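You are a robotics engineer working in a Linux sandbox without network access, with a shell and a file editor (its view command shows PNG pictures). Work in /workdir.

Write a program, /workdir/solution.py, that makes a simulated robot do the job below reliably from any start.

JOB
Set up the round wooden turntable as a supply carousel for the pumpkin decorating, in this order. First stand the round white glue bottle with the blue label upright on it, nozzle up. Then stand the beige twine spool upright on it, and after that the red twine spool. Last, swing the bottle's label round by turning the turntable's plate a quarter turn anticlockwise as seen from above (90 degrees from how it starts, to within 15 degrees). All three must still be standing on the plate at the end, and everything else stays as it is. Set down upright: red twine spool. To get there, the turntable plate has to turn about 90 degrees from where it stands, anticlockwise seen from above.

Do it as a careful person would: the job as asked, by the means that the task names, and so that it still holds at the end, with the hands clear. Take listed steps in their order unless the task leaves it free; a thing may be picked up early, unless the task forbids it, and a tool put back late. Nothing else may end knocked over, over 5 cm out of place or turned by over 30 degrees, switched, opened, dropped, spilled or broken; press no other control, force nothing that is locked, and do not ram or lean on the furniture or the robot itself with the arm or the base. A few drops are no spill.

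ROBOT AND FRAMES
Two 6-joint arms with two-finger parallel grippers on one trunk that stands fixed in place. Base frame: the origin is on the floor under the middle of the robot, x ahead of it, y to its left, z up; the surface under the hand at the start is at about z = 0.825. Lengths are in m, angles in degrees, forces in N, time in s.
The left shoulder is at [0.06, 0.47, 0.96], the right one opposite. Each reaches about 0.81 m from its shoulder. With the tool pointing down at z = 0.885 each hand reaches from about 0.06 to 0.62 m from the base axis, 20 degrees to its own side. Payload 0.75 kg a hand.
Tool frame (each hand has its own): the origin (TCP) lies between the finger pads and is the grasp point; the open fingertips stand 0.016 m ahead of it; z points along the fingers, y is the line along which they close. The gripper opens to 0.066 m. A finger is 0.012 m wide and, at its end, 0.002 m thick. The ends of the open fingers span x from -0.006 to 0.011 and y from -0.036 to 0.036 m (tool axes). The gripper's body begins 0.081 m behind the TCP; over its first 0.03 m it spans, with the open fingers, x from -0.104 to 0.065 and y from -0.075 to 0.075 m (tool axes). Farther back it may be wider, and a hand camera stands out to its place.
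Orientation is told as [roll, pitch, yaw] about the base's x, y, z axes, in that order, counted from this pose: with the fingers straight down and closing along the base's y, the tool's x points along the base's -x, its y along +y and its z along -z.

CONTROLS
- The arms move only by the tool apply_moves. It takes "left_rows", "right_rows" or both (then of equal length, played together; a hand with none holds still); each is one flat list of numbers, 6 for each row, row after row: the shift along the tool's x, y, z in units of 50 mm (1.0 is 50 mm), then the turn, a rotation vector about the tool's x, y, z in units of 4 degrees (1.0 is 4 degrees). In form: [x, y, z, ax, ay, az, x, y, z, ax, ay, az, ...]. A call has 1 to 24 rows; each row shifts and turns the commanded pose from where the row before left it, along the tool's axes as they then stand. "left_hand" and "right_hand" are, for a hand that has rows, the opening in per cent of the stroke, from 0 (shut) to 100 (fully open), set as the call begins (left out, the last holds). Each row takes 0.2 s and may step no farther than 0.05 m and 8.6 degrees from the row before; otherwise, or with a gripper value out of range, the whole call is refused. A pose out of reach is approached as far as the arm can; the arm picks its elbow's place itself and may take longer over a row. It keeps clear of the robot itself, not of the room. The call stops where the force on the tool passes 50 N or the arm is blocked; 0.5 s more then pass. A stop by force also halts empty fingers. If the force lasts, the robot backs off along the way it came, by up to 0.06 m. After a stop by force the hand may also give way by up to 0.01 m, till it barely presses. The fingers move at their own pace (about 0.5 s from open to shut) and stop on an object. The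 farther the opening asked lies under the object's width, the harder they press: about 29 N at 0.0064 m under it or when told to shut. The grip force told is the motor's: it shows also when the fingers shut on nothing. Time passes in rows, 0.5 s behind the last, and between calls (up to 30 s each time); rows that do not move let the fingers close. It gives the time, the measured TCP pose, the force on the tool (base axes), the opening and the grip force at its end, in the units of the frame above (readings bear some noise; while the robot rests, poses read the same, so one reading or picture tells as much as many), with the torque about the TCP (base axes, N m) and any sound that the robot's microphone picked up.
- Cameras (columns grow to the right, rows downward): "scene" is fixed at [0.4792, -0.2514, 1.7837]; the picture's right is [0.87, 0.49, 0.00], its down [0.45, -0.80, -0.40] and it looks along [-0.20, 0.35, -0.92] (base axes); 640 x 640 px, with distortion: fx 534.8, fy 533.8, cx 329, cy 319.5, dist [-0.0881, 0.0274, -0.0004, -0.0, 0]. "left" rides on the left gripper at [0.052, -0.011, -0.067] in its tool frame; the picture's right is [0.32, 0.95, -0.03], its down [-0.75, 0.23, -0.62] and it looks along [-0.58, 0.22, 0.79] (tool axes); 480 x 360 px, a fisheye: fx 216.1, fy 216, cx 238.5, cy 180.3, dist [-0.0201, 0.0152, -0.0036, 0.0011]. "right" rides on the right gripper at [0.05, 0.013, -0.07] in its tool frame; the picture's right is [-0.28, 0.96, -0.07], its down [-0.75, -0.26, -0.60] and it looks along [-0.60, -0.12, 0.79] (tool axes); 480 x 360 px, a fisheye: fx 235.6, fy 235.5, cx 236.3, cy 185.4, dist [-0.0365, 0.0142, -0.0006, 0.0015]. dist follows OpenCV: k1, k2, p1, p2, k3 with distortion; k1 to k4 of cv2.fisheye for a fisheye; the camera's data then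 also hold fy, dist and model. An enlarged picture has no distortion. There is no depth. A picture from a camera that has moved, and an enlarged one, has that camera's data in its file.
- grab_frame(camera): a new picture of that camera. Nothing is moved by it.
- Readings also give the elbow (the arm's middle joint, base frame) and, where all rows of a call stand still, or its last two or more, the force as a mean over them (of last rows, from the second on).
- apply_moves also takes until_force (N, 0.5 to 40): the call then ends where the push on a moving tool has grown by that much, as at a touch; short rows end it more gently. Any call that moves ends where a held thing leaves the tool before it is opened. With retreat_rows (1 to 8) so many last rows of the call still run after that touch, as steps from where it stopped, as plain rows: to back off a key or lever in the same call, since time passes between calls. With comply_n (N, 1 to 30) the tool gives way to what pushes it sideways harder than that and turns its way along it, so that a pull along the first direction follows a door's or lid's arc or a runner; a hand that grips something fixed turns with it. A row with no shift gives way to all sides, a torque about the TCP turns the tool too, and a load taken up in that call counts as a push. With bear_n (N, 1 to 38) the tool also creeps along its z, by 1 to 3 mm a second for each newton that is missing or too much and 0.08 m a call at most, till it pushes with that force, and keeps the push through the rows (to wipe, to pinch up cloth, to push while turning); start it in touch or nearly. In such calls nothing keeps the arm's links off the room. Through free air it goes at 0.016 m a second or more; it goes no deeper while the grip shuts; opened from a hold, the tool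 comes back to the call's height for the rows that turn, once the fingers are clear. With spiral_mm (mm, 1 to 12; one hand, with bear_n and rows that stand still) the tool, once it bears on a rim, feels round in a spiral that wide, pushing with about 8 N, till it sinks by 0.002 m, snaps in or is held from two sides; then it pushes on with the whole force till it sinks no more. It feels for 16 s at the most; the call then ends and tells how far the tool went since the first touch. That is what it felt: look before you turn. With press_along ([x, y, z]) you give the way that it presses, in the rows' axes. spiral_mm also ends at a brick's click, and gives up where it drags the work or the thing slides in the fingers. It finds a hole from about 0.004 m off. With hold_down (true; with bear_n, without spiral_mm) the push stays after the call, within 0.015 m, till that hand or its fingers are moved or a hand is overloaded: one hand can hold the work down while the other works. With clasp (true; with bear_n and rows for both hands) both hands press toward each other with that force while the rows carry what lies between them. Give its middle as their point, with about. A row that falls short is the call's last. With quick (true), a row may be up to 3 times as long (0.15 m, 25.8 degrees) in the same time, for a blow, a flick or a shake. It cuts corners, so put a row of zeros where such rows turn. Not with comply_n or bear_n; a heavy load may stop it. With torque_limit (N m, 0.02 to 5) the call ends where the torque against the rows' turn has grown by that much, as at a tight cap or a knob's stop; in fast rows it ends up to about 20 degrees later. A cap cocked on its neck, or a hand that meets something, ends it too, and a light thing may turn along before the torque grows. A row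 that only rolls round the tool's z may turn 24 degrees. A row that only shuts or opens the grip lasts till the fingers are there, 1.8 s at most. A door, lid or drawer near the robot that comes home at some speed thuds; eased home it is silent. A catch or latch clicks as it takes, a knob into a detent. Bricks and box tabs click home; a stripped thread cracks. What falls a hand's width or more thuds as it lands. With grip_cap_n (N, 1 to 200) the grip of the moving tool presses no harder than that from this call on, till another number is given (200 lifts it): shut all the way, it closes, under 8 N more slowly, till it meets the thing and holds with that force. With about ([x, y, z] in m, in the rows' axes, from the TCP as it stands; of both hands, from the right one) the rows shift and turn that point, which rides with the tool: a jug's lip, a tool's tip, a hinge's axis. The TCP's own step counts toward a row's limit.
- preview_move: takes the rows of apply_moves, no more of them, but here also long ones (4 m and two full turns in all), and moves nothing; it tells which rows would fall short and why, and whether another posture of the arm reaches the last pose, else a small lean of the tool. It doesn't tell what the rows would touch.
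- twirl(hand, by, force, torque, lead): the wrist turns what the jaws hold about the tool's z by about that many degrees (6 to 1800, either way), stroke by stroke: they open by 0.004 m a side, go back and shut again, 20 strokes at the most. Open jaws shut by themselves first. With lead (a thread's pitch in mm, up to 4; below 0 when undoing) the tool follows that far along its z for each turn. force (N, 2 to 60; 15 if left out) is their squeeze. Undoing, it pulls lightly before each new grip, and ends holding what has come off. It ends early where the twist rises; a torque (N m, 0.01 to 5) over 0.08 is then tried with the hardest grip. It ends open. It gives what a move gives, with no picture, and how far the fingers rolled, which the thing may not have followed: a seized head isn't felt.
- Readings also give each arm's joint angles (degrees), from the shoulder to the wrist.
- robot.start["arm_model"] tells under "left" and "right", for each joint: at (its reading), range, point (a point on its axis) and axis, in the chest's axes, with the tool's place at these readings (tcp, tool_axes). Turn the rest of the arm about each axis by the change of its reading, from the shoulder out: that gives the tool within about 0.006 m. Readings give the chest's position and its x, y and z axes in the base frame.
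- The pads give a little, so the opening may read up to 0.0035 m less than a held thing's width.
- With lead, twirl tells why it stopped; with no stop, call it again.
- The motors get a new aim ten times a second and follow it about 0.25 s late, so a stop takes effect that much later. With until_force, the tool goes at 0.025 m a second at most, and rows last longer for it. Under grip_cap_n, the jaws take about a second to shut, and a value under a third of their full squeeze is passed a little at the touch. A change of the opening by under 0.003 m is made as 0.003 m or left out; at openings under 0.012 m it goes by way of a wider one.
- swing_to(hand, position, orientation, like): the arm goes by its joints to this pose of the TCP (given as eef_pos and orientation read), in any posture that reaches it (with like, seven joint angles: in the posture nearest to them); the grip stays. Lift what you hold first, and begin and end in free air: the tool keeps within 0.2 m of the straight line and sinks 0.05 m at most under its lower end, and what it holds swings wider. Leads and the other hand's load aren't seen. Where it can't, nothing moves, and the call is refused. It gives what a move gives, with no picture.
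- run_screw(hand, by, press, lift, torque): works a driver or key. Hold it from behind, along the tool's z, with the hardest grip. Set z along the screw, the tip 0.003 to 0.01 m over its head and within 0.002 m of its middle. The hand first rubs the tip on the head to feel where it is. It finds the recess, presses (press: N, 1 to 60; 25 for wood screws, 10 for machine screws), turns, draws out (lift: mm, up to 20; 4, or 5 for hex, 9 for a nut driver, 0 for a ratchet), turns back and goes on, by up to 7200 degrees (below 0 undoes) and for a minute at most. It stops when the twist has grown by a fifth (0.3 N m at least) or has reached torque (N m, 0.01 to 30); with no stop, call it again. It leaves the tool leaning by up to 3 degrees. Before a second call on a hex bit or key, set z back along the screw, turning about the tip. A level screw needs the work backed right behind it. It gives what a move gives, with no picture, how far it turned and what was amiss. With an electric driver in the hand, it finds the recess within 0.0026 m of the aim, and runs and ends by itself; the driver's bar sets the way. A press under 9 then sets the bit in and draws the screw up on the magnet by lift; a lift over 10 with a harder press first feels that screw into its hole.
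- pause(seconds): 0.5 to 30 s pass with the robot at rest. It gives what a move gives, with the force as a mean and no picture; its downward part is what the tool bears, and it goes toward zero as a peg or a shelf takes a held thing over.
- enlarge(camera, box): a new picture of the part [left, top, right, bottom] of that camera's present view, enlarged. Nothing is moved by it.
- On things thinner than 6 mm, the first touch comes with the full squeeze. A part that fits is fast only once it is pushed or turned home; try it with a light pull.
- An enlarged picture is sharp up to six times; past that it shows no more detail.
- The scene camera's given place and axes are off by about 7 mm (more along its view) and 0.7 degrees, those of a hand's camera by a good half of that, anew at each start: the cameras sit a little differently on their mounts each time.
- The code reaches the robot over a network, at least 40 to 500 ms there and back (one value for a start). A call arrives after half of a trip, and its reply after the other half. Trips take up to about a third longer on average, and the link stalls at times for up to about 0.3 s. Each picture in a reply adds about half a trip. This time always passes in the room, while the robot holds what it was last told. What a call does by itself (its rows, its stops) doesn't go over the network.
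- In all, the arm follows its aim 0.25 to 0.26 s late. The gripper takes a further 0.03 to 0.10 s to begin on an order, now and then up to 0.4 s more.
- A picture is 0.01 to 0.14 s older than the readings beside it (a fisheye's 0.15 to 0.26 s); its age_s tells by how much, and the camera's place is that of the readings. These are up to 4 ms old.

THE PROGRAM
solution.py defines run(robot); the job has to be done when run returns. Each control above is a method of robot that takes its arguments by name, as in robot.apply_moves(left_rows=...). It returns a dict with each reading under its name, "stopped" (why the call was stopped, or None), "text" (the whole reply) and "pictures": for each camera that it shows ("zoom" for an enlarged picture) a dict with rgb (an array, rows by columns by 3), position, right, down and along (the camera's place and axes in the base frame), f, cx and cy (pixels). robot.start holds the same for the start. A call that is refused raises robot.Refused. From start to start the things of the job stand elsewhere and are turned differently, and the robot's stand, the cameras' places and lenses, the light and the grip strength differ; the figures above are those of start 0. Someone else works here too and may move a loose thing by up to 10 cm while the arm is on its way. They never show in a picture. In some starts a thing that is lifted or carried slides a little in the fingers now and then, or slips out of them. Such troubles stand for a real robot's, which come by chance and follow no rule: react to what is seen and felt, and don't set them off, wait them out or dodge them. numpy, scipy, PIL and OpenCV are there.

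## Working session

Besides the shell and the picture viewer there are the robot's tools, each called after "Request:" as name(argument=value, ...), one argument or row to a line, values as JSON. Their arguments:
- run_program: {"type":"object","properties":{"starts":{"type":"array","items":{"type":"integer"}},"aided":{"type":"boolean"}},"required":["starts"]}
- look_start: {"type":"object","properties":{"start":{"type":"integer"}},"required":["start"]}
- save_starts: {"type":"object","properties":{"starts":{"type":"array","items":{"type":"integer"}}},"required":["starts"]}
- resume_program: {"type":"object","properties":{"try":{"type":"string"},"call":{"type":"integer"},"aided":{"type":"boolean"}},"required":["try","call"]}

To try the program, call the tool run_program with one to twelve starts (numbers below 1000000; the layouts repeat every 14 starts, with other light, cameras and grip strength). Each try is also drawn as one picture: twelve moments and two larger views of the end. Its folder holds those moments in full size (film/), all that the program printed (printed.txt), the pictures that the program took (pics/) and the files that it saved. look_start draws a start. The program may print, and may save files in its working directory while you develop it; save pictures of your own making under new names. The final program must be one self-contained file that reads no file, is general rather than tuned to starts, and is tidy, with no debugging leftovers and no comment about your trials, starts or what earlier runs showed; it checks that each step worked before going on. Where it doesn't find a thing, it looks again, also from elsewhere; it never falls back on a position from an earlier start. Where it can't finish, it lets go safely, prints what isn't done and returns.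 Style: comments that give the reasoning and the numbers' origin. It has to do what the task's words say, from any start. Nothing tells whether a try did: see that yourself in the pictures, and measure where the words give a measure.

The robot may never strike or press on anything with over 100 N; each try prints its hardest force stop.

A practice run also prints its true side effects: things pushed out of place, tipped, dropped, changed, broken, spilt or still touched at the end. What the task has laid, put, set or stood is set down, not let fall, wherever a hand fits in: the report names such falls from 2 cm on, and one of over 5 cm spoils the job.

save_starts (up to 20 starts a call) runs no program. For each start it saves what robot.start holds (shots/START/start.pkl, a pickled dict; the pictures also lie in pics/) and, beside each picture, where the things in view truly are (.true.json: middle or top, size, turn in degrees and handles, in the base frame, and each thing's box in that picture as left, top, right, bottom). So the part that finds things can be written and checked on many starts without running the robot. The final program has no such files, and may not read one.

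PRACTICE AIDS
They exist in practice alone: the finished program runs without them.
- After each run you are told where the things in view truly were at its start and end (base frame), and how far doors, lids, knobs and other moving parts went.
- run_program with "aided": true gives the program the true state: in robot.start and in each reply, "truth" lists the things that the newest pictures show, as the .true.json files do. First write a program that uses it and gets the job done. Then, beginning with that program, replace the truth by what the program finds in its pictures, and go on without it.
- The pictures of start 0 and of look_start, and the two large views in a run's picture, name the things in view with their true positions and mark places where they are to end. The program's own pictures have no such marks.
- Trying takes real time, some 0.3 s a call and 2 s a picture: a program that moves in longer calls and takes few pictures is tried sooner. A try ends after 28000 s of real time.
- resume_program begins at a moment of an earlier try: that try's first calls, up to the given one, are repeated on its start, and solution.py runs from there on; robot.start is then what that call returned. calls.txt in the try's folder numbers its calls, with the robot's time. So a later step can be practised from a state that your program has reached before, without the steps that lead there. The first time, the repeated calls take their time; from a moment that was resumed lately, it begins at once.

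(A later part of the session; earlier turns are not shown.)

```bash
cd /workdir && cat parts/60_world.py
```

```text
# -------------------------------------------------------------------------------------- estimate

class World:
    """All that is known, as one Gaussian over named groups of numbers (an iterated Kalman filter).

    Methods that take `states` work on a stack of candidate state vectors at once.
    """

    SEEN, FOUND = 0.5, 0.62  # the shares of its edges that a thing must show where expected, and elsewhere
    ON_ITS_SIDE = np.array([[0.0, 0, 1], [0, -1, 0], [1, 0, 0]])

    def __init__(self, start, arms):
        self.arms = arms
        self.plate, *self.things = things_of_the_job()
        self.mean, self.cov, self.slots = np.zeros(0), np.zeros((0, 0)), {}
        self.random = np.random.default_rng(0)
        self.assume("table", 0.78, [0.07])  # a work table's height, and no more than that
        self.assume("scene", 0, [0.007, 0.007, 0.012] + [0.6 * DEG] * 3)
        self.mounts = {}
        for hand in HANDS:
            # A hand's error of 2 to 6 degrees acts like offsets of the joints, mostly in the wrist.
            self.assume((hand, "joints"), 0, np.array([1, 1, 1.5, 3, 3, 3]) * DEG)
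            self.assume((hand, "stand"), 0, [0.004] * 3)
            self.assume((hand, "mount"), 0, [0.004] * 3 + [0.4 * DEG] * 3)
            self.renew_posture(hand)
            tool = Rotation.from_euler("xyz", start[hand + "_orientation"], degrees=True).as_matrix() @ TOOL_DOWN
            place, axes = camera_pose(start["pictures"][hand])
            self.mounts[hand] = (place - start[hand + "_eef_pos"]) @ tool, tool.T @ axes
        self.tips_seen = set()
        for thing in [self.plate] + self.things:
            self.assume((thing, "size"), *thing.guess)
            self.assume((thing, "pose"), 0, [1.0] * 6)

    def assume(self, name, mean, spread):
        """Forget what was known of a group of numbers, and start from this."""
        if name not in self.slots:
            self.slots[name] = len(self.mean) + np.arange(len(spread))
            self.mean, self.cov = np.pad(self.mean, (0, len(spread))), np.pad(self.cov, (0, len(spread)))
        slot = self.slots[name]
        self.mean[slot] = mean
        self.cov[slot, :] = self.cov[:, slot] = 0
        self.cov[slot, slot] = np.square(spread)

    def renew_posture(self, hand):
        """Sag and play add an error of their own in each posture."""
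        self.assume((hand, "posture"), 0, [0.002] * 3 + [0.5 * DEG] * 3)

    def rest(self, thing, support, middle, heading=None, roll=0.0, spread=0.02):
        """Take it that the thing stands about there or, given the heading of its top, lies there.

        Its pose is a place and three turns about its own axes, of which x is up when it lies.
        """
        thing.support, thing.lying = support, heading is not None
        self.assume((thing, "pose"), [*middle[:2], 0, heading or 0.0, 0, roll],
                    [spread, spread, 0.0005, (8 if thing.lying else 0.3) * DEG, 0.3 * DEG, thing.roll_spread])

    def hold(self, thing, hand):
        """Take it that the fingers have shut on the thing, which centres and squares it between them."""
        middle, axes, _, _ = self.where(thing)
        tcp, tool = self.tool(hand)
        axes = tool.T @ axes
        pitch = np.arctan2(axes[0, 2], axes[2, 2])
        thing.support, thing.lying = hand, False
        self.assume((thing, "pose"), [*(middle - tcp) @ tool * [1, 0, 1], 0, pitch, heading_of(axes[:, 0] @ about(1, pitch))],
                    [0.003, 0.0015, 0.003, 2 * DEG, 2 * DEG, thing.roll_spread])

    def release(self, thing, support):
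        """Take it that the thing stays as the hand had it, upright or on its side."""
        middle, axes, _, _ = self.where(thing)
        heading = None if axes[2, 2] > 0.7 else heading_of(axes[:, 2])
        unrolled = np.eye(3) if heading is None else self.ON_ITS_SIDE @ about(0, heading)
        self.rest(thing, support, middle, heading, heading_of(axes[:, 0] @ unrolled), spread=0.006)

    def spin(self, angle):
        """Take it that the plate has turned by about this much, with all that stands on it."""
        centre = self.where(self.plate)[0]
        for thing in self.things:
            middle, axes, _, _ = self.where(thing)
            self.rest(thing, "plate", centre + about(2, angle) @ (middle - centre), None,
                      heading_of(axes[:, 0]) + angle, spread=0.01)

    def loosen(self, thing, shift):
        """Allow for a move of the thing by about this much, and a turn that moves its ends as far."""
        swing = shift / 0.06
        if thing.support in HANDS:
            spread = [shift, 0.1 * shift, shift, 0.2 * swing, swing, 4 * swing * thing.roll_spread]
        else:
            spread = [shift, shift, 0, thing.lying * swing, 0, 8 * swing * thing.roll_spread]
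        slot = self.slots[thing, "pose"]
        self.cov[slot, slot] += np.square(spread)

    # ---- from numbers to poses

    def part(self, states, name):
        return states[..., self.slots[name]]

    def height(self, support, states=None):
        """The height of the table or of the plate's top."""
        states = self.mean if states is None else states
        if support == "table":
            return self.part(states, "table")[..., 0]
        middle, _, _, thickness = self.where(self.plate, states)
        return middle[..., 2] + thickness / 2

    def plate_top(self):
        """The middle of the plate's top, and its radius."""
        middle, _, radius, thickness = self.where(self.plate)
        return middle + thickness / 2 * UP, radius

    def held_by(self, hand):
        return next((thing for thing in self.things if thing.support == hand), None)

    def in_hand(self, thing):
        """A held thing's middle and axes in the tool's frame."""
        (tcp, tool), (middle, axes, _, _) = self.tool(thing.support), self.where(thing)
        return (middle - tcp) @ tool, tool.T @ axes

    def where(self, thing, states=None):
        """The thing's middle, axes, radius and length."""
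        states = self.mean if states is None else states
        size, place = self.part(states, (thing, "size")), self.part(states, (thing, "pose"))
        radius, length = size[..., 0], size[..., 0] * size[..., 1]
        axes = about(0, place[..., 3]) @ about(1, place[..., 4]) @ about(2, place[..., 5])
        axes = self.ON_ITS_SIDE @ axes if thing.lying else axes
        if thing.support in HANDS:
            tcp, tool = self.tool(thing.support, states=states)
            return tcp + apply(tool, place[..., :3]), tool @ axes, radius, length
        rise = thing.pedestal * radius + (radius if thing.lying else length / 2)
        return place[..., :3] + (self.height(thing.support, states) + rise)[..., None] * UP, axes, radius, length

    def tool(self, hand, joints=None, states=None):
        """The true pose of a hand, now or at these readings."""
        arm, states = self.arms[hand], self.mean if states is None else states
        offsets, stand, posture = (self.part(states, (hand, name)) for name in ("joints", "stand", "posture"))
        place, axes = arm.chain.pose((arm.joints if joints is None else joints) + offsets)
        return place + stand + posture[..., :3], turn(posture[..., 3:]) @ axes

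    def joints_for(self, hand, place, axes, near):
        """The readings at which a hand is truly at these poses, and the reach that is to spare."""
        offsets, stand, posture = (self.part(self.mean, (hand, name)) for name in ("joints", "stand", "posture"))
        return self.arms[hand].chain.solve(place - stand - posture[:3], turn(-posture[3:]) @ axes, near, offsets)

    def camera(self, view, states=None):
        """The true pose of a picture's camera."""
        states = self.mean if states is None else states
        if view.camera == "scene":
            error = self.part(states, "scene")
            return view.place + error[..., :3], turn(error[..., 3:]) @ view.axes
        tcp, tool = self.tool(view.camera, view.joints, states)
        place, axes = self.mount(view.camera, states)
        return tcp + apply(tool, place), tool @ axes

    def mount(self, hand, states):
        error, (place, axes) = self.part(states, (hand, "mount")), self.mounts[hand]
        return place + error[..., :3], turn(error[..., 3:]) @ axes

    def relative(self, view, thing, states):
        """The camera's place in the thing's frame, the turn from that frame to the camera's, and the size."""
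        eye, camera = self.camera(view, states)
        middle, axes, radius, length = self.where(thing, states)
        return apply(inverse(axes), eye - middle), inverse(axes) @ camera, radius, length

    def project(self, view, points):
        eye, camera = self.camera(view)
        return view.pixels((points - eye) @ camera)

    def on_plane(self, view, pixels, height):
        """The points at this height that the pixels show; none for those that look along or up."""
        eye, camera = self.camera(view)
        rays = view.rays(pixels) @ camera.T
        rays = rays[rays[:, 2] < -0.1]
        return eye + rays * (height - eye[2]) / rays[:, 2:]

    # ---- comparing with a picture

    def view(self, picture, hand=None):
        """A new picture, with what the robot itself hides marked."""
        view = View(picture, self.arms.get(hand))
        if hand:
            self.renew_posture(hand)
            self.find_fingertips(view)
        eye, camera = self.camera(view)
        for arm in self.arms.values():
            fingers = finger_balls(arm.width)
            groups = [posed(fingers[side * fingers[:, 1] > 0], *self.tool(arm.hand)) for side in (-1, 1)]
            if arm.hand != hand:
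                groups += list(arm_balls(arm.chain, arm.joints)[:, None])
            for balls in groups:
                view.cover(posed(balls, -eye @ camera, camera.T) + [0, 0, 0, 0.002 if arm.hand == hand else 0.008])
        return view

    def find_fingertips(self, view):
        """The open fingertips in a hand's picture tell how its camera really sits on the hand."""
        hand = view.camera
        if hand in self.tips_seen or self.arms[hand].width < STROKE - 0.001:
            return
        tips = np.array([[0.008, side * STROKE / 2, TIP] for side in (-1, 1)])

        def expected(states):
            place, axes = self.mount(hand, states)
            return view.pixels((tips - place[..., None, :]) @ axes)

        found = [view.fingertip(pixel, side) for pixel, side in zip(expected(self.mean), (-1, 1))]
        if any(pixel is None for pixel in found):
            return
        mean, cov = self.adjust(self.mean, lambda states: (expected(states) - found).reshape(-1, 4) / 1.5, 30.0)
        if np.abs(expected(mean) - found).max() < 2.5 and np.abs(self.part(mean, (hand, "mount"))[:3]).max() < 0.013:
            self.mean, self.cov = mean, cov
            self.tips_seen.add(hand)

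    def edges(self, view, thing, states):
        """The thing's edges in the camera's axes; those behind other things do not count as shown."""
        eye, to_camera, radius, length = self.relative(view, thing, states)
        others = [(other, *self.relative(view, other, states)) for other in [self.plate] + self.things
                  if other.support and other is not thing]
        for colour, points, normals, shown in thing.edges(eye, radius, length):
            points, clear = (points - eye[:, None]) @ to_camera, shown
            for other, its_eye, its_turn, its_radius, its_length in others:
                clear = clear * ~behind_cylinder(its_eye[:, None], points @ inverse(its_turn),
                                                 its_radius[:, None] + 0.002, its_length[:, None] - 0.004)
            yield colour, points, normals @ to_camera, shown, clear

    def match(self, view, thing, states, reach):
        """For each state, the numbers of edge points that fit, that are not hidden, and in all.

        The colours are compared `reach` metres inside and outside of each edge.
        """
        radius, counts = self.part(self.mean, (thing, "size"))[0], []
        for colour, points, normals, shown, clear in self.edges(view, thing, states):
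            # Colours bleed by some pixels; the marks and the nozzle are too narrow for a long step.
            blur, widest = {"wood": (4, 1), "beige": (2.5, 0.6), "red": (2.5, 0.6)}.get(colour, (2, 0.18))
            step = np.maximum(min(reach, widest * radius), blur * np.linalg.norm(points, axis=-1, keepdims=True) / view.f)
            inner, outer = (view.pixels(points + side * step * normals) for side in (-1, 1))
            free = clear * view.sample("open", inner) * view.sample("open", outer)
            counts.append([(view.fits(colour, inner, outer) * free).sum(1), free.sum(1), shown.sum(1)])
        return np.sum(counts, axis=0)

    def evidence(self, view, thing, states, reach):
        """Edges that fit speak for a state, and those that should show but do not speak against it."""
        fitting, free, _ = self.match(view, thing, states, reach)
        return fitting - 0.25 * free

    def share(self, view, thing, state, in_view=0.35):
        """The share of the thing's edges that the picture shows; None where too many are hidden."""
        (fitting,), (free,), (shown,) = self.match(view, thing, state[None], 0.003)
        return None if free <= in_view * (0.4 if thing is self.plate else 1) * shown else fitting / free

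    def search(self, view, thing):
        """Among states drawn from the estimate, close in on those that match the picture best."""
        values, vectors = np.linalg.eigh(self.cov)
        best, roots = self.mean, (vectors * np.sqrt(np.maximum(values, 0))).T * 1.3
        for reach in (0.03, 0.015, 0.01, 0.006, 0.004, 0.002):
            states = np.vstack([self.mean, best, best + self.random.normal(size=(300, len(roots))) @ roots])
            leaders = states[np.argsort(-self.evidence(view, thing, states, reach))[:40]]
            best, roots = leaders[:10].mean(0), (leaders - leaders.mean(0)) / np.sqrt(len(leaders))
        return best

    def trace(self, view, thing, state, reach):
        """Find the edges near where the state puts them.

        Each gives a point of the thing and the plane through the camera in which that point lies.
        """
        eye, (to_camera,), (radius,), (length,) = self.relative(view, thing, state[None])
        found = [(np.zeros((0, 3)),) * 2]
        for colour, points, normals, _, clear in self.edges(view, thing, state[None]):
            if colour == "hole" or clear.max() <= 0.2:
                continue
            points, normals = points[clear > 0.2], normals[clear > 0.2]
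            pixel = np.linalg.norm(points, axis=1) / view.f  # a pixel's size at each point
            window = max(reach / np.median(pixel), reach / 0.0012)
            offsets = np.arange(-window - 3, window + 3.1, 0.5)
            across = points[:, None] + normals[:, None] * (pixel[:, None] * offsets)[..., None]
            pixels = view.pixels(across)
            image, free = view.sample(None, pixels), view.sample("open", pixels)
            # An edge is a sharp change of colour with the thing's own colour 3 px inside it.
            step = image[:, 7:-5] - image[:, 5:-7]
            if colour == "pale":  # the soft slope of its shadow is taken out
                step -= (image[:, 12:] - image[:, :-12]) / 6
                strength = 0.25 * np.linalg.norm(step, axis=-1) ** 0.5 * view.sample(colour, pixels[:, :-12])
                strength *= 1 - cv2.dilate(view.sample("blue", pixels), np.ones((1, 11)))[:, 6:-6]
            else:
                strength = np.linalg.norm(step, axis=-1) * view.fits(colour, pixels[:, :-12], pixels[:, 12:])
            strength *= free[:, :-12] * free[:, 12:] * np.exp(-0.5 * (offsets[6:-6] / window) ** 2)
            good = strength.max(1) > 0.018
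            rays = unit(across[np.arange(len(points)), strength.argmax(1) + 6])
            planes = unit(normals - rays * dot(normals, rays)[:, None])
            # An edge is good to about 0.7 px, and the shapes are true to about 0.7 mm.
            error = np.hypot(0.7, 0.0007 / pixel) / view.f * (1.5 if colour == "pale" else 1)
            found.append((((points @ to_camera.T + eye) / [radius, radius, length])[good], (planes / error[:, None])[good]))
        return [np.concatenate(part) for part in zip(*found)]

    def adjust(self, state, misfit, tolerance=1.5, weight=1.0):
        """The mean and covariance that best join the estimate with new misfits (in units of their error)."""
        known, step = np.linalg.inv(self.cov), 1e-5
        for _ in range(4):
            values = misfit(np.vstack([state, state + step * np.eye(len(state))]))
            slopes = (values[1:] - values[0]) / step
            trust = weight / (1 + (values[0] / tolerance) ** 2)  # stray edges count for little
            cov = np.linalg.inv(known + (slopes * trust) @ slopes.T)
            state = state - cov @ (slopes @ (trust * values[0]) + known @ (state - self.mean))
        return state, (cov + cov.T) / 2

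    def settle(self, view, thing, state, least):
        """Refine the estimate by the thing's edges, starting from a state that nearly fits them."""

        def misfit(states):
            eye, to_camera, radius, length = self.relative(view, thing, states)
            sights = points * np.stack([radius, radius, length], axis=-1)[:, None] - eye[:, None]
            return dot(unit(sights) @ to_camera, planes)

        for reach in (0.006, 0.004, 0.0025):
            points, planes = self.trace(view, thing, state, reach)
            if len(points) < 8:
                return False
            # Neighbouring edge points err alike, so a thing counts as 15 independent ones at most.
            state, cov = self.adjust(state, misfit, weight=min(1, 15 / len(points)))
        if (self.share(view, thing, state) or 0) < least:
            return False
        self.mean, self.cov = state, cov
        return True

    def update(self, view):
        """Refine the estimate by a picture; return the things that it shows about where they were."""
        return [thing for thing in [self.plate] + self.things
                if thing.support in ("table", "plate") and self.share(view, thing, self.mean) is not None
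                and self.settle(view, thing, self.search(view, thing), self.SEEN)]

    def follow_slide(self, view, thing):
        """Fit a held thing anew. So near, a fit is degrees off, and counts only if it is clearly better."""
        kept, before = self.cov.copy(), self.share(view, thing, self.mean) or 0
        for shift in (0.005, 0.015):
            self.loosen(thing, shift)
            if self.settle(view, thing, self.search(view, thing), max(self.SEEN, before + 0.15)):
                return
        self.cov = kept

    def grain(self, view):
        """The heading of the plate's straight grain (known but for half turns), if the picture shows it."""
        top, radius = self.plate_top()
        steps = np.linspace(-1, 1, 200)  # about 1.5 mm apart; the stripes are about 10 mm apart
        flat = np.stack(np.meshgrid(steps, steps, [0]), axis=-1)[:, :, 0]
        pixels = self.project(view, top + radius * flat)
        bare = (dot(flat, flat) < 1) & (view.sample("wood", pixels) * view.sample("open", pixels) > 0.5)
        bare = cv2.erode(np.uint8(bare), np.ones((15, 15)), borderValue=0) > 0
        if bare.mean() < 0.12:
            return None
        shade = np.log(view.sample(None, pixels)[..., 2] + 0.05)  # blue is the last to be washed out
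        stripes = cv2.GaussianBlur(shade, (0, 0), 1.0) - cv2.GaussianBlur(shade, (0, 0), 2.5)
        slopes = (cv2.Scharr(stripes, -1, 1, 0) + 1j * cv2.Scharr(stripes, -1, 0, 1))[bare]
        # Squaring makes opposite slopes agree; capping keeps a shadow's edge from outvoting the stripes.
        votes = slopes ** 2 / (np.abs(slopes) ** 2 + np.median(np.abs(slopes)) ** 2 + 1e-12)
        return np.angle(-votes.sum()) / 2 if np.abs(votes.sum()) > 0.5 * np.abs(votes).sum() else None

    # ---- finding things whose place is not known

    def find(self, view, thing):
        """Look for the thing all over the picture; where it is not found, the estimate stays as it was."""
        kept = self.mean.copy(), self.cov.copy(), thing.support, thing.lying
        found = self.find_plate(view) if thing is self.plate else self.plate.support and self.find_supply(view, thing)
        if not found:
            self.mean, self.cov, thing.support, thing.lying = kept
        return found

    def find_plate(self, view):
        """Look for a wood-coloured disc of about the turntable's size."""
        wood = cv2.morphologyEx(np.uint8(view.maps["wood"] > 0.5), cv2.MORPH_CLOSE, np.ones((5, 5)))
        wood = cv2.morphologyEx(wood, cv2.MORPH_OPEN, np.ones((15, 15)))  # drops tape and the table's edge
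        inner = cv2.erode(view.maps["open"], np.ones((9, 9)), borderValue=0)
        height, best = self.height("table") + 0.04, (0.3, None)
        for contour in cv2.findContours(wood, cv2.RETR_EXTERNAL, cv2.CHAIN_APPROX_NONE)[0]:
            pixels = contour[inner[contour[..., 1], contour[..., 0]] > 0].astype(float)
            points = self.on_plane(view, pixels, height)[:, :2]
            for _ in range(150 if len(points) > 100 else 0):
                three = points[self.random.choice(len(points), 3, replace=False)]
                *middle, _ = np.linalg.lstsq(np.c_[2 * three, np.ones(3)], dot(three, three), rcond=None)[0]
                radius = np.linalg.norm(three[0] - middle)
                on_rim = np.abs(np.linalg.norm(points - middle, axis=1) - radius) < 0.04 * radius
                covered = len(np.unique(heading_of(points[on_rim] - middle) // (5 * DEG))) / 72
                if 0.09 < radius < 0.26 and covered > best[0]:
                    best = covered, (middle, radius)
        if best[1] is None:
            return False
        middle, radius = best[1]
        if self.plate.support is None:
            self.assume((self.plate, "size"), [radius, self.plate.guess[0, 1]], [0.05, self.plate.guess[1, 1]])
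        self.rest(self.plate, "table", middle)
        return self.settle(view, self.plate, self.mean, self.FOUND)

    def find_supply(self, view, thing):
        """Try the thing standing and lying wherever its colour shows, and take the best match."""
        centre, _, plate_radius, _ = self.where(self.plate)
        radius, slender = self.part(self.mean, (thing, "size"))
        found = [(0, None, None, None)]
        for support, lying, away in itertools.product(("table", "plate"), (False, True), range(1 + bool(thing.patches))):
            height = self.height(support) + radius * (1 if lying else slender / 2)
            zone = (0, plate_radius) if support == "plate" else (plate_radius, 0.55)
            places = self.places_with(view, "blue" if thing.patches else thing.colour, height, *zone)
            if thing.patches and support == "plate":  # against the wood the white bottle itself stands out
                places = np.vstack([places, self.places_with(view, "pale", height, 0, 0.7 * plate_radius)])
            if len(places):
                self.rest(thing, support, centre, 0.0 if lying else None)
                found.append((*self.try_at(view, thing, places, away * np.pi), support, lying))
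        score, state, support, lying = max(found, key=lambda match: match[0])
        if score <= 0:
            return False
        pose = self.part(state, (thing, "pose"))
        self.rest(thing, support, pose, pose[3] if lying else None, pose[5])
        return self.share(view, thing, state, in_view=0.65) is not None and self.settle(view, thing, state, self.FOUND)

    def places_with(self, view, colour, height, nearest, farthest):
        """The places, 8 mm apart and this far from the plate's middle, where the picture has the colour."""
        shown = cv2.erode(view.maps[colour] * view.maps["open"], np.ones((3, 3))) > 0.5
        places = self.on_plane(view, np.argwhere(shown)[:, ::-1], height)[:, :2]
        places = np.unique((places / 0.008).round(), axis=0) * 0.008
        off = np.linalg.norm(places - self.where(self.plate)[0][:2], axis=1)
        return places[(off >= nearest) & (off < farthest)]

    def try_at(self, view, thing, places, facing):
        """The best score and state, from these places, with the label about `facing` off the camera."""
        # A try is x, y, heading, roll, radius and slenderness.
        slots = np.r_[self.slots[thing, "pose"][[0, 1, 3, 5]], self.slots[thing, "size"]]
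        headings = np.arange(0, 360, 12 if thing.patches else 25) * DEG if thing.lying else [0]
        rolls = facing + np.array([-55, 0, 55] if thing.patches else [0]) * DEG
        tries = self.random.permutation([[*place, *angles] for place, *angles in itertools.product(places, headings, rolls)])
        states = np.tile(self.mean, (min(len(tries), 5000), 1))
        states[:, slots[:4]] = tries[:len(states)]
        states[:, slots[3]] += heading_of(self.relative(view, thing, states)[0])
        top, plate_radius = self.plate_top()
        for reach in (0.012, 0.008, 0.006, 0.004, 0.003, 0.002, 0.002):
            unlikely = ((states[:, slots[4:]] - self.mean[slots[4:]]) / thing.guess[1]) ** 2
            scores = self.evidence(view, thing, states, reach) - unlikely.sum(1) / 2
            # One picture hardly tells heights apart, but a thing must be on its own side of the plate's edge.
            beyond = np.linalg.norm(states[:, slots[:2]] - top[:2], axis=1) - plate_radius
            scores[(beyond if thing.support == "table" else -beyond) < states[:, slots[4]] / 2] = -np.inf
            states = np.repeat(states[np.argsort(-scores)[:15]], 20, axis=0)
            steps = 0.35 * reach * np.array([1, 1, 20 * thing.lying, 70, 0.3, 70 * thing.guess[1, 1] / 0.3])
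            states[1:, slots] += self.random.normal(size=(len(states) - 1, 6)) * steps
        return scores.max(), states[0]
```

```bash
cd /workdir && cat parts/70_plan.py
```

```text
# -------------------------------------------------------------------------------------- planning

def tight(margin, ample):
    """A cost for a margin: 0 where it is ample, 1 where it is used up, endless beyond."""
    return np.where(margin < 0, np.inf, ramp(margin, ample, 0) ** 2)


class Planner:
    """Chooses poses and paths by trying many against the arms' reach and the room around them."""

    CLUTTER = 0.04                        # the sprigs and rosettes that lie about are no higher
    DECK = np.array([0.14, 0.21, -0.12])  # the front corner of the robot's own deck, from a shoulder

    def __init__(self, world):
        self.world, self.arms = world, list(world.arms.values())

    # ---- how good a posture is

    def room(self, arm, balls, floor, ignored, spin):
        """The least gap from each set of balls to anything else, with the plate turned on by `spin`."""
        world, centres = self.world, balls[..., :3]
        mirrored = np.stack([centres[..., 0], np.abs(centres[..., 1]), centres[..., 2]], axis=-1)
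        gaps = [centres[..., 2] - world.height("table") - floor,
                (mirrored - np.abs(arm.chain.shoulder) - self.DECK).max(-1)]
        other = self.arms[1 - self.arms.index(arm)]
        gaps += [np.linalg.norm(centres - ball[:3], axis=-1) - 0.09 for ball in arm_balls(other.chain, other.joints)[2::4]]
        for thing in [world.plate] + world.things:
            if thing.support not in ("table", "plate") or thing in ignored:
                continue
            middle, axes, radius, length = world.where(thing)
            points = centres
            if thing.support == "plate":
                top = world.plate_top()[0]
                points = top + (centres - top) @ about(2, spin)
            points = (points - middle) @ axes
            for low, high, width in thing.cylinders(radius, length):
                out = np.hypot(points[..., 0], points[..., 1]) - width
                along = np.maximum(points[..., 2] - high, low - points[..., 2])
                gaps.append(np.where((out > 0) & (along > 0), np.hypot(out, along), np.maximum(out, along)))
        return (np.min(gaps, axis=0) - balls[..., 3]).min(-1)

    def gaps(self, arm, joints, ends, floor=0.0, gone=(), touched=(), spin=0.0):
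        """The room round the arm and hand, and that round `ends` (fingers and load, in tool axes)."""
        place, axes = self.world.tool(arm.hand, joints)
        body = np.concatenate([posed(HAND_BALLS, place, axes), arm_balls(arm.chain, joints)[..., len(HAND_BALLS):, :]], axis=-2)
        return (self.room(arm, body, self.CLUTTER, gone, spin),
                self.room(arm, posed(ends, place, axes), floor, (*gone, *touched), spin))

    def ends(self, opening, thing=None, in_hand=None):
        """The fingers and what they hold, as balls in tool axes."""
        if thing is None:
            return finger_balls(opening)
        _, _, radius, length = self.world.where(thing)
        return np.vstack([finger_balls(opening), posed(thing.balls(radius, length), *(in_hand or self.world.in_hand(thing)))])

    def rate(self, arm, place, axes, ends, spin=0.0, **scene):
        """Joints for a stack of poses, and a cost that grows near limits and obstacles."""
        joints, spare = self.world.joints_for(arm.hand, place, axes, np.zeros(6))
        # A straight wrist turns its two rolls wildly for small moves, and far rolls make long swings.
        cost = 2 * tight(spare, 15 * DEG) + tight(np.abs(joints[:, 4]), 25 * DEG) + joints ** 2 @ [0, 0, 0, 0.3, 0, 0.1]
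        able = spare >= 0
        if able.any():
            body, tips = self.gaps(arm, joints[able], ends, spin=np.broadcast_to(spin, able.shape)[able], **scene)
            # The fingers are wedges and the things are round, so 2 mm of overlap only nudges a thing.
            cost[able] += 3 * tight(body, 0.035) + 4 * tight(tips + 0.002, 0.014)
        return joints, cost

    # ---- poses

    def rest_pose(self, arm, work):
        """Drawn in and turned aside from the scene camera's sight of the work."""
        heading = np.array([-25, 25]) * DEG
        place = arm.chain.shoulder + 0.24 * level(heading) + 0.14 * UP
        joints, _ = self.world.joints_for(arm.hand, place, leaning(heading, 0.0), np.zeros(6))
        return joints[np.linalg.norm(place - work, axis=1).argmax()]

    def viewpoint(self, point):
        """An arm and its joints for a good look at the point."""
        options = []
        for arm in self.arms:
            tilt, distance = grid(np.arange(-10, 61, 10) * DEG, [0.22, 0.27, 0.32])
            axes = leaning(heading_of(point - arm.chain.shoulder), tilt)
            # The free part of the picture, above the fingers, looks this far off the tool's z.
            place = point - distance[:, None] * (axes @ [-0.14, 0, 1])
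            joints, cost = self.rate(arm, place, axes, self.ends(STROKE) + [0, 0, 0, 0.03], floor=0.12)
            options += [(c, arm, q) for c, q in zip(cost + tilt ** 2 + 2 * distance, joints)]
        return self.cheapest(options, "no hand can look there")

    def grip(self, thing):
        """An arm and its tool's pose for a grip in which the thing can also be stood on the plate.

        Where there is none, any grip will do: the thing is then laid on the plate and gripped anew.
        """
        middle, axes, _, length = self.world.where(thing)
        # Gripped a little over its centre of mass, a thing hangs upright of itself. A spool is gripped
        # higher and from half above, which keeps the hand off the sprigs.
        best_height, best_tilt = (0.03, 70 * DEG) if thing.patches else (0.16, 35 * DEG)
        picks = []
        for arm, tilt, height in itertools.product(self.arms, np.arange(10, 91, 5) * DEG, (-0.07, 0, 0.07)):
            round_it, aside = grid(np.arange(0, 360, 5 if thing.lying else 10) * DEG, [0, -0.003, 0.003])
            tool = leaning(round_it, tilt)
            # 2 mm short of the axis, the fingertips stay off the table beside a thing that lies.
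            tcp = (best_height + height) * length * UP - 0.002 * tool[..., 2] + aside[:, None] * tool[..., 1]
            _, cost = self.rate(arm, middle + tcp @ axes.T, axes @ tool, self.ends(STROKE))
            cost += (tilt - best_tilt) ** 2 + 4 * abs(height) + 60 * np.abs(aside)
            n = cost.argmin()
            picks.append((cost[n], arm, tcp[n], tool[n]))
        options = []
        for cost, arm, tcp, tool in sorted(picks, key=lambda pick: pick[0]):
            if cost < min([np.inf] + [option[0] for option in options]):
                standing = self.spots(arm, thing, (-tcp @ tool * [1, 0, 1], tool.T), lying=False)
                options.append((cost + min(20, standing[0]), arm, middle + axes @ tcp, axes @ tool))
        return self.cheapest(options, f"no hand can grip the {thing.name}")

    def spots(self, arm, thing, in_hand, lying):
        """The best way to put a held thing on the plate: cost, offset from its middle, axis, joints above."""
        top, plate_radius = self.world.plate_top()
        _, _, radius, length = self.world.where(thing)
        bearing, share, yaw = grid(np.arange(0, 360, 15) * DEG, [0.52, 0.35], np.arange(0, 360, 12) * DEG)
        offset = (share * plate_radius)[:, None] * level(bearing)
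        if lying:  # with the side up that faces the hand
            axes = World.ON_ITS_SIDE @ about(0, yaw) @ about(2, -heading_of(-in_hand[1][2]))
        else:
            axes = about(2, yaw)
        tool = axes @ in_hand[1].T
        tcp = top + offset + (radius if lying else length / 2) * UP - tool @ in_hand[0]
        ends, scene = self.ends(STROKE, thing, in_hand), {"gone": [thing], "touched": [self.world.plate]}
        _, cost = self.rate(arm, tcp, tool, ends, **scene)
        above, cost_above = self.rate(arm, tcp + 0.05 * UP, tool, ends, **scene)
        _, cost_leaving = self.rate(arm, tcp - 0.06 * tool[..., 2], tool, self.ends(STROKE), **scene)
        cost += 0.3 * cost_above + 0.3 * np.minimum(cost_leaving, 10)
        if lying:  # to be gripped again it should lie near the arm, with its top pointing away
            out = (top + offset - arm.chain.shoulder) * [1, 1, 0]
            cost += 10 * np.linalg.norm(out, axis=1) - dot(unit(out), axes[..., 2]) + 5 * share
        else:
            # The first goes to the far side, out of the arms' way; the others follow at thirds of the round.
            first = [heading_of(self.world.where(other)[0] - top) for other in self.world.things
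                     if other.support == "plate" and other is not thing]
            shoulders = np.clip(top, *np.sort([each.chain.shoulder for each in self.arms], axis=0))
            cost += 1 - np.cos(3 * (bearing - first[0]) if first else bearing - heading_of(top - shoulders))
            cost += 6 * (0.52 - share)
        n = cost.argmin()
        return cost[n], offset[n], axes[n, :, 2], above[n]

    def spot(self, arm, thing):
        """Where and how to put down what the arm holds: upright if that can be done in this grip."""
        standing = self.spots(arm, thing, self.world.in_hand(thing), lying=False)
        option = standing if standing[0] < np.inf else self.spots(arm, thing, self.world.in_hand(thing), lying=True)
        return self.cheapest([option], f"the {thing.name} cannot be brought onto the plate")

    def on_rim(self, bearing, axes):
        """The TCP that puts the fingertips on the plate, well inside its edge."""
        top, radius = self.world.plate_top()
        return top + (radius - 0.032) * level(bearing) - TIP * axes[..., 2]

    def stroke(self, angle):
        """An arm, a bearing on the plate, the tool's axes, and as much of the angle as goes in one stroke."""
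        options = []
        for arm, part in itertools.product(self.arms, (1, 0.5)):
            bearing, tilt, roll = grid(np.arange(0, 360, 10) * DEG, np.array([0, 20, 35]) * DEG, np.array([0, -45, 45]) * DEG)
            halfway = self.on_rim(bearing + part * angle / 2, TOOL_DOWN)
            axes = leaning(heading_of(halfway - arm.chain.shoulder), tilt) @ about(2, roll)
            costs = [self.rate(arm, self.on_rim(bearing + spin, axes), axes, self.ends(0) + [0, 0, 0, 0.02],
                               spin=spin, floor=-0.02, touched=[self.world.plate])[1]
                     for spin in np.linspace(0, part * angle, 7)]
            cost = np.max(costs, axis=0) + (tilt - 20 * DEG) ** 2 + 2 * (1 - part)
            n = cost.argmin()
            options.append((cost[n], arm, bearing[n], axes[n], part * angle))
        return self.cheapest(options, "no hand can turn the plate")

    @staticmethod
    def cheapest(options, complaint):
        cost, *choice = min(options, key=lambda option: option[0], default=[np.inf])
        if cost == np.inf:
            raise Setback(complaint)
        return choice

    def within_reach(self, arm, place, axes):
        """The pose, with the tool leaning outward by as little as it takes to reach that place."""
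        hinge = np.cross(level(heading_of(place - arm.chain.shoulder)), UP)
        leant = turn(np.arange(0, 41, 2)[:, None] * DEG * hinge) @ axes
        _, spare = self.world.joints_for(arm.hand, place, leant, arm.joints)
        return place, leant[np.minimum(spare, 3 * DEG).argmax()]

    # ---- paths

    def through(self, arm, poses):
        """The joints for one pose after another."""
        path = [arm.joints]
        for place, axes in poses:
            joints, spare = self.world.joints_for(arm.hand, place, axes, path[-1])
            if spare < -1 * DEG:
                raise Setback(f"the {arm.hand} arm cannot reach that far")
            path.append(joints)
        return path[1:]

    def route(self, arm, goal):
        """A path joint by joint, with the shoulder raised on the way by as much as keeps all clear."""
        ends, options = self.ends(arm.width, self.world.held_by(arm.hand)), []
        for lifts in itertools.product(np.array([0, 8, 16, 28]) * DEG, repeat=2):
            raised = [np.maximum(joints - [0, lift, 0, 0, 0, 0], arm.chain.range[:, 0])
                      for joints, lift in zip((arm.joints, goal), lifts)]
            corners = [arm.joints, *raised, goal]
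            path = np.vstack([arm.joints] + [np.linspace(a, b, int(np.ceil(np.abs(b - a).max() / (4 * DEG))) + 1)[1:]
                                             for a, b in zip(corners, corners[1:])] + [goal])
            gap = np.minimum(*self.gaps(arm, path, ends, floor=self.CLUTTER))
            # 4 cm cover the tool's trailing; near its ends a path cannot have more room than they have.
            places = arm.chain.pose(path)[0]
            wanted = np.minimum(*(gap[end] + 0.2 * np.linalg.norm(places - places[end], axis=1) for end in (0, -1)))
            if gap.min() >= min(0.005, gap[0] - 0.002, gap[-1] - 0.002):
                options.append((100 * max(0, *(np.minimum(wanted, 0.04) - gap)) + sum(lifts), path[1:]))
        return self.cheapest(options, f"the {arm.hand} arm has no free way")[0]
```

```bash
cd /workdir && cat parts/80_job.py
```

```text
# --------------------------------------------------------------------------------------- the job

class Job:
    """Looks, does the first step that is still open, and looks again, until nothing is left to do."""

    QUARTER, CLOSE_ENOUGH = 90 * DEG, 6 * DEG  # the task allows 15 degrees; the rest is for measuring
    MOST_ROUNDS = 24                           # five are needed when nothing goes wrong

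    def __init__(self, robot):
        self.robot = robot
        self.arms = {hand: Arm(robot, hand) for hand in HANDS}
        self.world = World(robot.start, self.arms)
        self.planner = Planner(self.world)
        self.parked = set()
        self.stood = set()  # what a hand has set down upright
        self.turned = 0.0   # the plate's angle since the start
        self.grain = None   # the grain's heading at the start, and where the plate then was

    def do(self):
        """Tell whether the job got done."""
        for _ in range(self.MOST_ROUNDS):
            try:
                if self.next_step():
                    return True
            except Setback as setback:
                print(f"Setback: {setback}.")
                self.back_off()
        return False

    def next_step(self):
        """Do one step; return True if a look with the hands clear shows that none is left."""
        missing = self.overview()
        held = [thing for thing in self.world.things if thing.support in HANDS]
        if held:
            self.put_down(held[0])
        elif self.waiting():
            thing = self.waiting()[0]
            if thing in missing:
                raise Setback(f"the {thing.name} is nowhere to be seen")
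            self.pick_up(thing)
            self.put_down(thing)
        elif abs(self.QUARTER - self.turned) > self.CLOSE_ENOUGH:
            self.turn_plate(self.QUARTER - self.turned)
        else:
            self.park()
            return True
        return False

    def waiting(self):
        """The things, in their order, that do not stand on the plate as a hand has set them down."""
        return [thing for thing in self.world.things if thing not in self.stood]

    # ---- moving

    def travel(self, arm, joints):
        """Go there by a free way, while the other arm is parked."""
        self.park([other for other in self.arms.values() if other is not arm])
        self.parked.discard(arm)
        self.swing(arm, joints)

    def swing(self, arm, joints):
        arm.follow(self.planner.route(arm, joints))
        arm.learn(joints)

    def park(self, arms=None):
        for arm in arms or self.arms.values():
            if arm not in self.parked:
                self.swing(arm, self.planner.rest_pose(arm, self.work_place()))
                if not arm.anchored:
                    arm.anchor()
                self.parked.add(arm)

    def line(self, arm, place, axes, within=0.003):
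        """Go straight there, at 7.5 cm a second, and make up for what is missing; return what still is."""
        for _ in range(3):
            path = self.planner.through(arm, between(self.world.tool(arm.hand), (place, axes), 0.015, 4 * DEG))
            arm.follow(path)
            missing = place - self.world.tool(arm.hand)[0]
            if np.linalg.norm(missing) > 0.009:  # more than lag: something is in the way
                break
            arm.learn(path[-1])
            if np.linalg.norm(missing) < within:
                break
        return missing

    def shift(self, arm, step):
        """Move the tool roughly by this step."""
        place, axes = self.world.tool(arm.hand)
        self.line(arm, *self.planner.within_reach(arm, place + step, axes), within=0.015)

    def lower_to_touch(self, arm, depth):
        """Sink in 4 mm steps until the readings stop following.

        Friction drowns a light touch in the force reading, but the arm is a spring of about
        0.7 N/mm: a command 4 to 8 mm under the touch presses with only a few newtons.
        """
        step, (start, axes) = 0.004, self.world.tool(arm.hand)
        heights = [start[2]]
        for sunk in np.arange(step, depth + step, step):
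            arm.follow(self.planner.through(arm, [(start - sunk * UP, axes)]))
            heights.append(self.world.tool(arm.hand)[0][2])
            held_back = heights[-1] - (start[2] - sunk)
            if held_back > 2 * step or (held_back > step and heights[-2] - heights[-1] < 0.4 * step):
                return
        raise Setback(f"the {arm.hand} hand felt nothing under it")

    def back_off(self):
        """After a setback, let go of what is not properly held and get into free air."""
        for arm in self.arms.values():
            thing = self.world.held_by(arm.hand)
            if arm in self.parked:
                continue
            try:
                if thing:
                    arm.set_fingers(0)
                    if self.grips(arm, thing):
                        self.shift(arm, 0.03 * UP)
                        continue
                    self.world.release(thing, "table")  # a first place to look for it
                elif 0.01 < arm.width < STROKE - 0.003:
                    arm.set_fingers(100)
                place, axes = self.world.tool(arm.hand)
                if place[2] < self.world.height("table") + 0.18:
                    self.shift(arm, 0.02 * UP - 0.06 * axes[:, 2])
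                arm.set_fingers(100)
            except Setback as setback:
                print(f"Setback while backing off: {setback}.")

    # ---- looking

    def work_place(self):
        """The plate's middle or, until it is found, the spot that the scene camera looks at."""
        if self.world.plate.support:
            return self.world.plate_top()[0]
        eye, axes = camera_pose(self.robot.start["pictures"]["scene"])
        return eye + axes[:, 2] * (self.world.height("table") - eye[2]) / axes[2, 2]

    def scene_view(self, things=()):
        """A picture of the scene camera, enlarged to these things if any are given."""
        if not things:
            return self.world.view(self.robot.grab_frame(camera="scene")["pictures"]["scene"])
        whole = View(self.robot.start["pictures"]["scene"])
        corners = np.array(list(itertools.product((-1, 1), (-1, 1), (-0.4, 0.4))))
        places = [self.world.where(thing) for thing in things]
        pixels = self.world.project(whole, np.vstack([middle + max(radius, 0.1) * corners for middle, _, radius, _ in places]))
        size = np.array(whole.image.shape[1::-1])
        side = min(np.ptp(pixels, axis=0).max(), *size)
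        corner = np.clip((pixels.min(0) + pixels.max(0) - side) / 2, 0, size - side).astype(int)
        box = [*corner.tolist(), *(corner + int(side)).tolist()]
        return self.world.view(self.robot.enlarge(camera="scene", box=box)["pictures"]["zoom"])

    def hand_view(self, arm):
        arm.call("pause", seconds=0.5)  # a hand's picture is up to 0.26 s old, and the arm settles
        return self.world.view(self.robot.grab_frame(camera=arm.hand)["pictures"][arm.hand], arm.hand)

    def view_of(self, point):
        arm, joints = self.planner.viewpoint(point)
        self.travel(arm, joints)
        return self.hand_view(arm)

    def observe(self, view, wanted):
        """Refine the estimate; look all over the picture for wanted things that are not where they were."""
        seen = self.world.update(view)
        return seen + [thing for thing in wanted if thing not in seen and self.world.find(view, thing)]

    def views(self, missing):
        """Ever more pictures: from above, where the missing things last were, and all around."""
        world = self.world
        if not world.plate.support:
            yield self.scene_view()
        if world.plate.support:
            yield self.scene_view([thing for thing in missing if thing.support])
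            yield self.scene_view()
        for thing in [world.plate] + world.things:
            if thing in missing and (thing.support or thing is world.plate):
                with contextlib.suppress(Setback):
                    yield self.view_of(world.where(thing)[0] if thing.support else self.work_place())
        # 0.25 m from the plate's middle a picture takes in all that lies beside the plate on that side.
        for distance, count in ((0.25, 6), (0.5, 8)):
            for bearing in (0.25 + np.arange(count) / count) * 2 * np.pi:
                point = self.work_place() + distance * level(bearing)
                with contextlib.suppress(Setback):
                    yield self.view_of(point)

    def overview(self):
        """See where everything is and how far the plate has turned; return what was not found."""
        world = self.world
        self.park()
        missing, grain_view = [thing for thing in [world.plate] + world.things if thing.support not in HANDS], None
        for thing in missing:
            world.loosen(thing, 0.002)
        for view in self.views(missing):
            for thing in set(self.observe(view, missing)) & set(missing):
                if thing is not world.plate:
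                    missing.remove(thing)
                elif world.grain(view) is not None:
                    missing.remove(thing)
                    grain_view = view
            if not missing:
                break
        self.stood -= {thing for thing in world.things if thing in missing or thing.support != "plate" or thing.lying}
        grain = world.grain(grain_view) if grain_view else None
        if grain is None:
            raise Setback("the turntable's plate cannot be made out")
        # If the whole turntable has been put elsewhere, its plate has not turned on its foot by that.
        if self.grain is None or np.linalg.norm((world.plate_top()[0] - self.grain[1])[:2]) > 0.04:
            self.grain = grain - self.turned, world.plate_top()[0]
        self.turned += wrap(grain - self.grain[0] - self.turned, np.pi)
        return missing

    def watch(self, arm, thing):
        """Measure anew, by the hand's camera, the thing that it is about to touch."""
        before = self.world.where(thing)[0]
        self.world.loosen(thing, 0.004)
        if thing not in self.observe(self.hand_view(arm), [thing]):
            raise Setback(f"the {thing.name} is not where it was")
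        if np.linalg.norm(self.world.where(thing)[0] - before) > 0.025:
            raise Setback(f"the {thing.name} has been moved")

    def grips(self, arm, thing):
        """Whether the fingers stand at about the thing's width; pads and twine give by some millimetres."""
        return -0.014 < arm.width - 2 * self.world.where(thing)[2] < 0.007

    def check_hold(self, arm, thing):
        """See that the thing is still in the fingers, and how it has slid or swung in them."""
        view = self.hand_view(arm)
        if not self.grips(arm, thing):
            raise Setback(f"the {thing.name} has slipped out")
        self.world.follow_slide(view, thing)
        self.world.update(view)

    # ---- the steps

    def pick_up(self, thing):
        world = self.world
        # One picture of both the thing and the plate ties the hand's errors and the table's height down.
        self.observe(self.view_of(0.65 * world.where(thing)[0] + 0.35 * world.plate_top()[0]), [thing])
        arm, tcp, tool = self.planner.grip(thing)
        middle, axes, _, _ = world.where(thing)
        way_out = unit(axes[:, 2] * (axes[:, 2] @ tool[:, 2]) - tool[:, 2]) if thing.lying else -tool[:, 2]

        def pose(back):
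            middle_now, axes_now, _, _ = world.where(thing)
            change = aligning(axes[:, 2], axes_now[:, 2])
            return self.planner.within_reach(arm, middle_now + change @ (tcp - middle + back * way_out), change @ tool)

        self.travel(arm, world.joints_for(arm.hand, *pose(0.1), np.zeros(6))[0])
        # At 5.5 cm the fingertips are still just short of the thing.
        for back in (0.055, 0):
            self.watch(arm, thing)
            if self.line(arm, *pose(back)) @ -way_out > 0.007:
                raise Setback(f"the fingers do not get round the {thing.name}")
        self.watch(arm, thing)
        arm.set_fingers(0)
        if not self.grips(arm, thing):
            raise Setback(f"the fingers missed the {thing.name}")
        # A thing that lay swings its foot down as it is turned up, so it needs more height.
        lift = 0.12 if thing.lying else 0.08
        world.hold(thing, arm.hand)
        self.shift(arm, lift * UP)

    def put_down(self, thing):
        world, arm = self.world, self.arms[thing.support]
        self.check_hold(arm, thing)
        offset, axis, above = self.planner.spot(arm, thing)
        upright, planned = axis[2] > 0.5, world.plate_top()[0]
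        self.travel(arm, above)
        self.observe(self.scene_view(), [world.plate])
        if np.linalg.norm(world.plate_top()[0] - planned) > 0.025:
            raise Setback("the turntable has been moved")
        self.check_hold(arm, thing)
        (tcp, tool), (middle, axes, radius, length) = world.tool(arm.hand), world.where(thing)
        change = aligning(axes[:, 2], axis)
        goal = world.plate_top()[0] + offset + ((length / 2 if upright else radius) + 0.016) * UP
        self.line(arm, goal + change @ (tcp - middle), change @ tool, within=0.004)
        self.lower_to_touch(arm, 0.045)
        self.check_hold(arm, thing)
        # The bottle, which tips first, stands up again from about 15 degrees.
        if world.where(thing)[1][:, 2] @ axis < np.cos(7 * DEG):
            raise Setback(f"the {thing.name} has swung in the fingers")
        arm.set_fingers(100)
        world.release(thing, "plate")
        if upright:
            self.stood.add(thing)
        self.shift(arm, 0.01 * UP - 0.07 * world.tool(arm.hand)[1][:, 2])

    def turn_plate(self, angle):
        """Press the shut fingertips lightly on the plate near its edge, and lead it round."""
        world = self.world
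        follows = 0.95  # the arm trails and the fingertips creep, so the plate stays a little behind
        arm, bearing, axes, angle = self.planner.stroke(angle / follows)
        above = self.planner.within_reach(arm, self.planner.on_rim(bearing, axes) + 0.07 * UP, axes)
        self.travel(arm, world.joints_for(arm.hand, *above, np.zeros(6))[0])
        world.update(self.hand_view(arm))
        arm.set_fingers(0)
        self.line(arm, self.planner.on_rim(bearing, axes) + 0.016 * UP, axes, within=0.004)
        self.lower_to_touch(arm, 0.04)
        # The plate does not coast at 15 degrees a second. Its height is taken anew for each part of the
        # arc, so that the command stays 7 mm (about 5 N) under it.
        parts = int(abs(angle) / (15 * DEG)) + 1
        for part in np.linspace(0, angle, 5 * parts + 1)[1:].reshape(parts, 5):
            places = self.planner.on_rim(bearing + part, axes)
            places[:, 2] = world.tool(arm.hand)[0][2] - 0.007
            arm.follow(self.planner.through(arm, [(place, axes) for place in places]))
            world.spin(follows * angle / parts)
            self.turned += follows * angle / parts
        self.shift(arm, 0.07 * UP)
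        arm.set_fingers(100)

    def give_up(self):
        """Put down what is still held, get clear, and tell what is not done."""
        for arm in self.arms.values():
            with contextlib.suppress(Setback):
                if self.world.held_by(arm.hand):
                    self.lower_to_touch(arm, 0.3)
                    arm.set_fingers(100)
                    self.world.release(self.world.held_by(arm.hand), "table")
                    self.back_off()
                self.park([arm])
        for thing in self.waiting():
            print(f"Not done: the {thing.name} has not been seen standing on the turntable.")
        if abs(self.QUARTER - self.turned) > self.CLOSE_ENOUGH:
            print(f"Not done: the plate is turned by {self.turned / DEG:.0f} of 90 degrees.")


def run(robot):
    job = Job(robot)
    if job.do():
        print(f"Done: all three stand on the plate, which is turned by {job.turned / DEG:.0f} degrees.")
    else:
        job.give_up()
```

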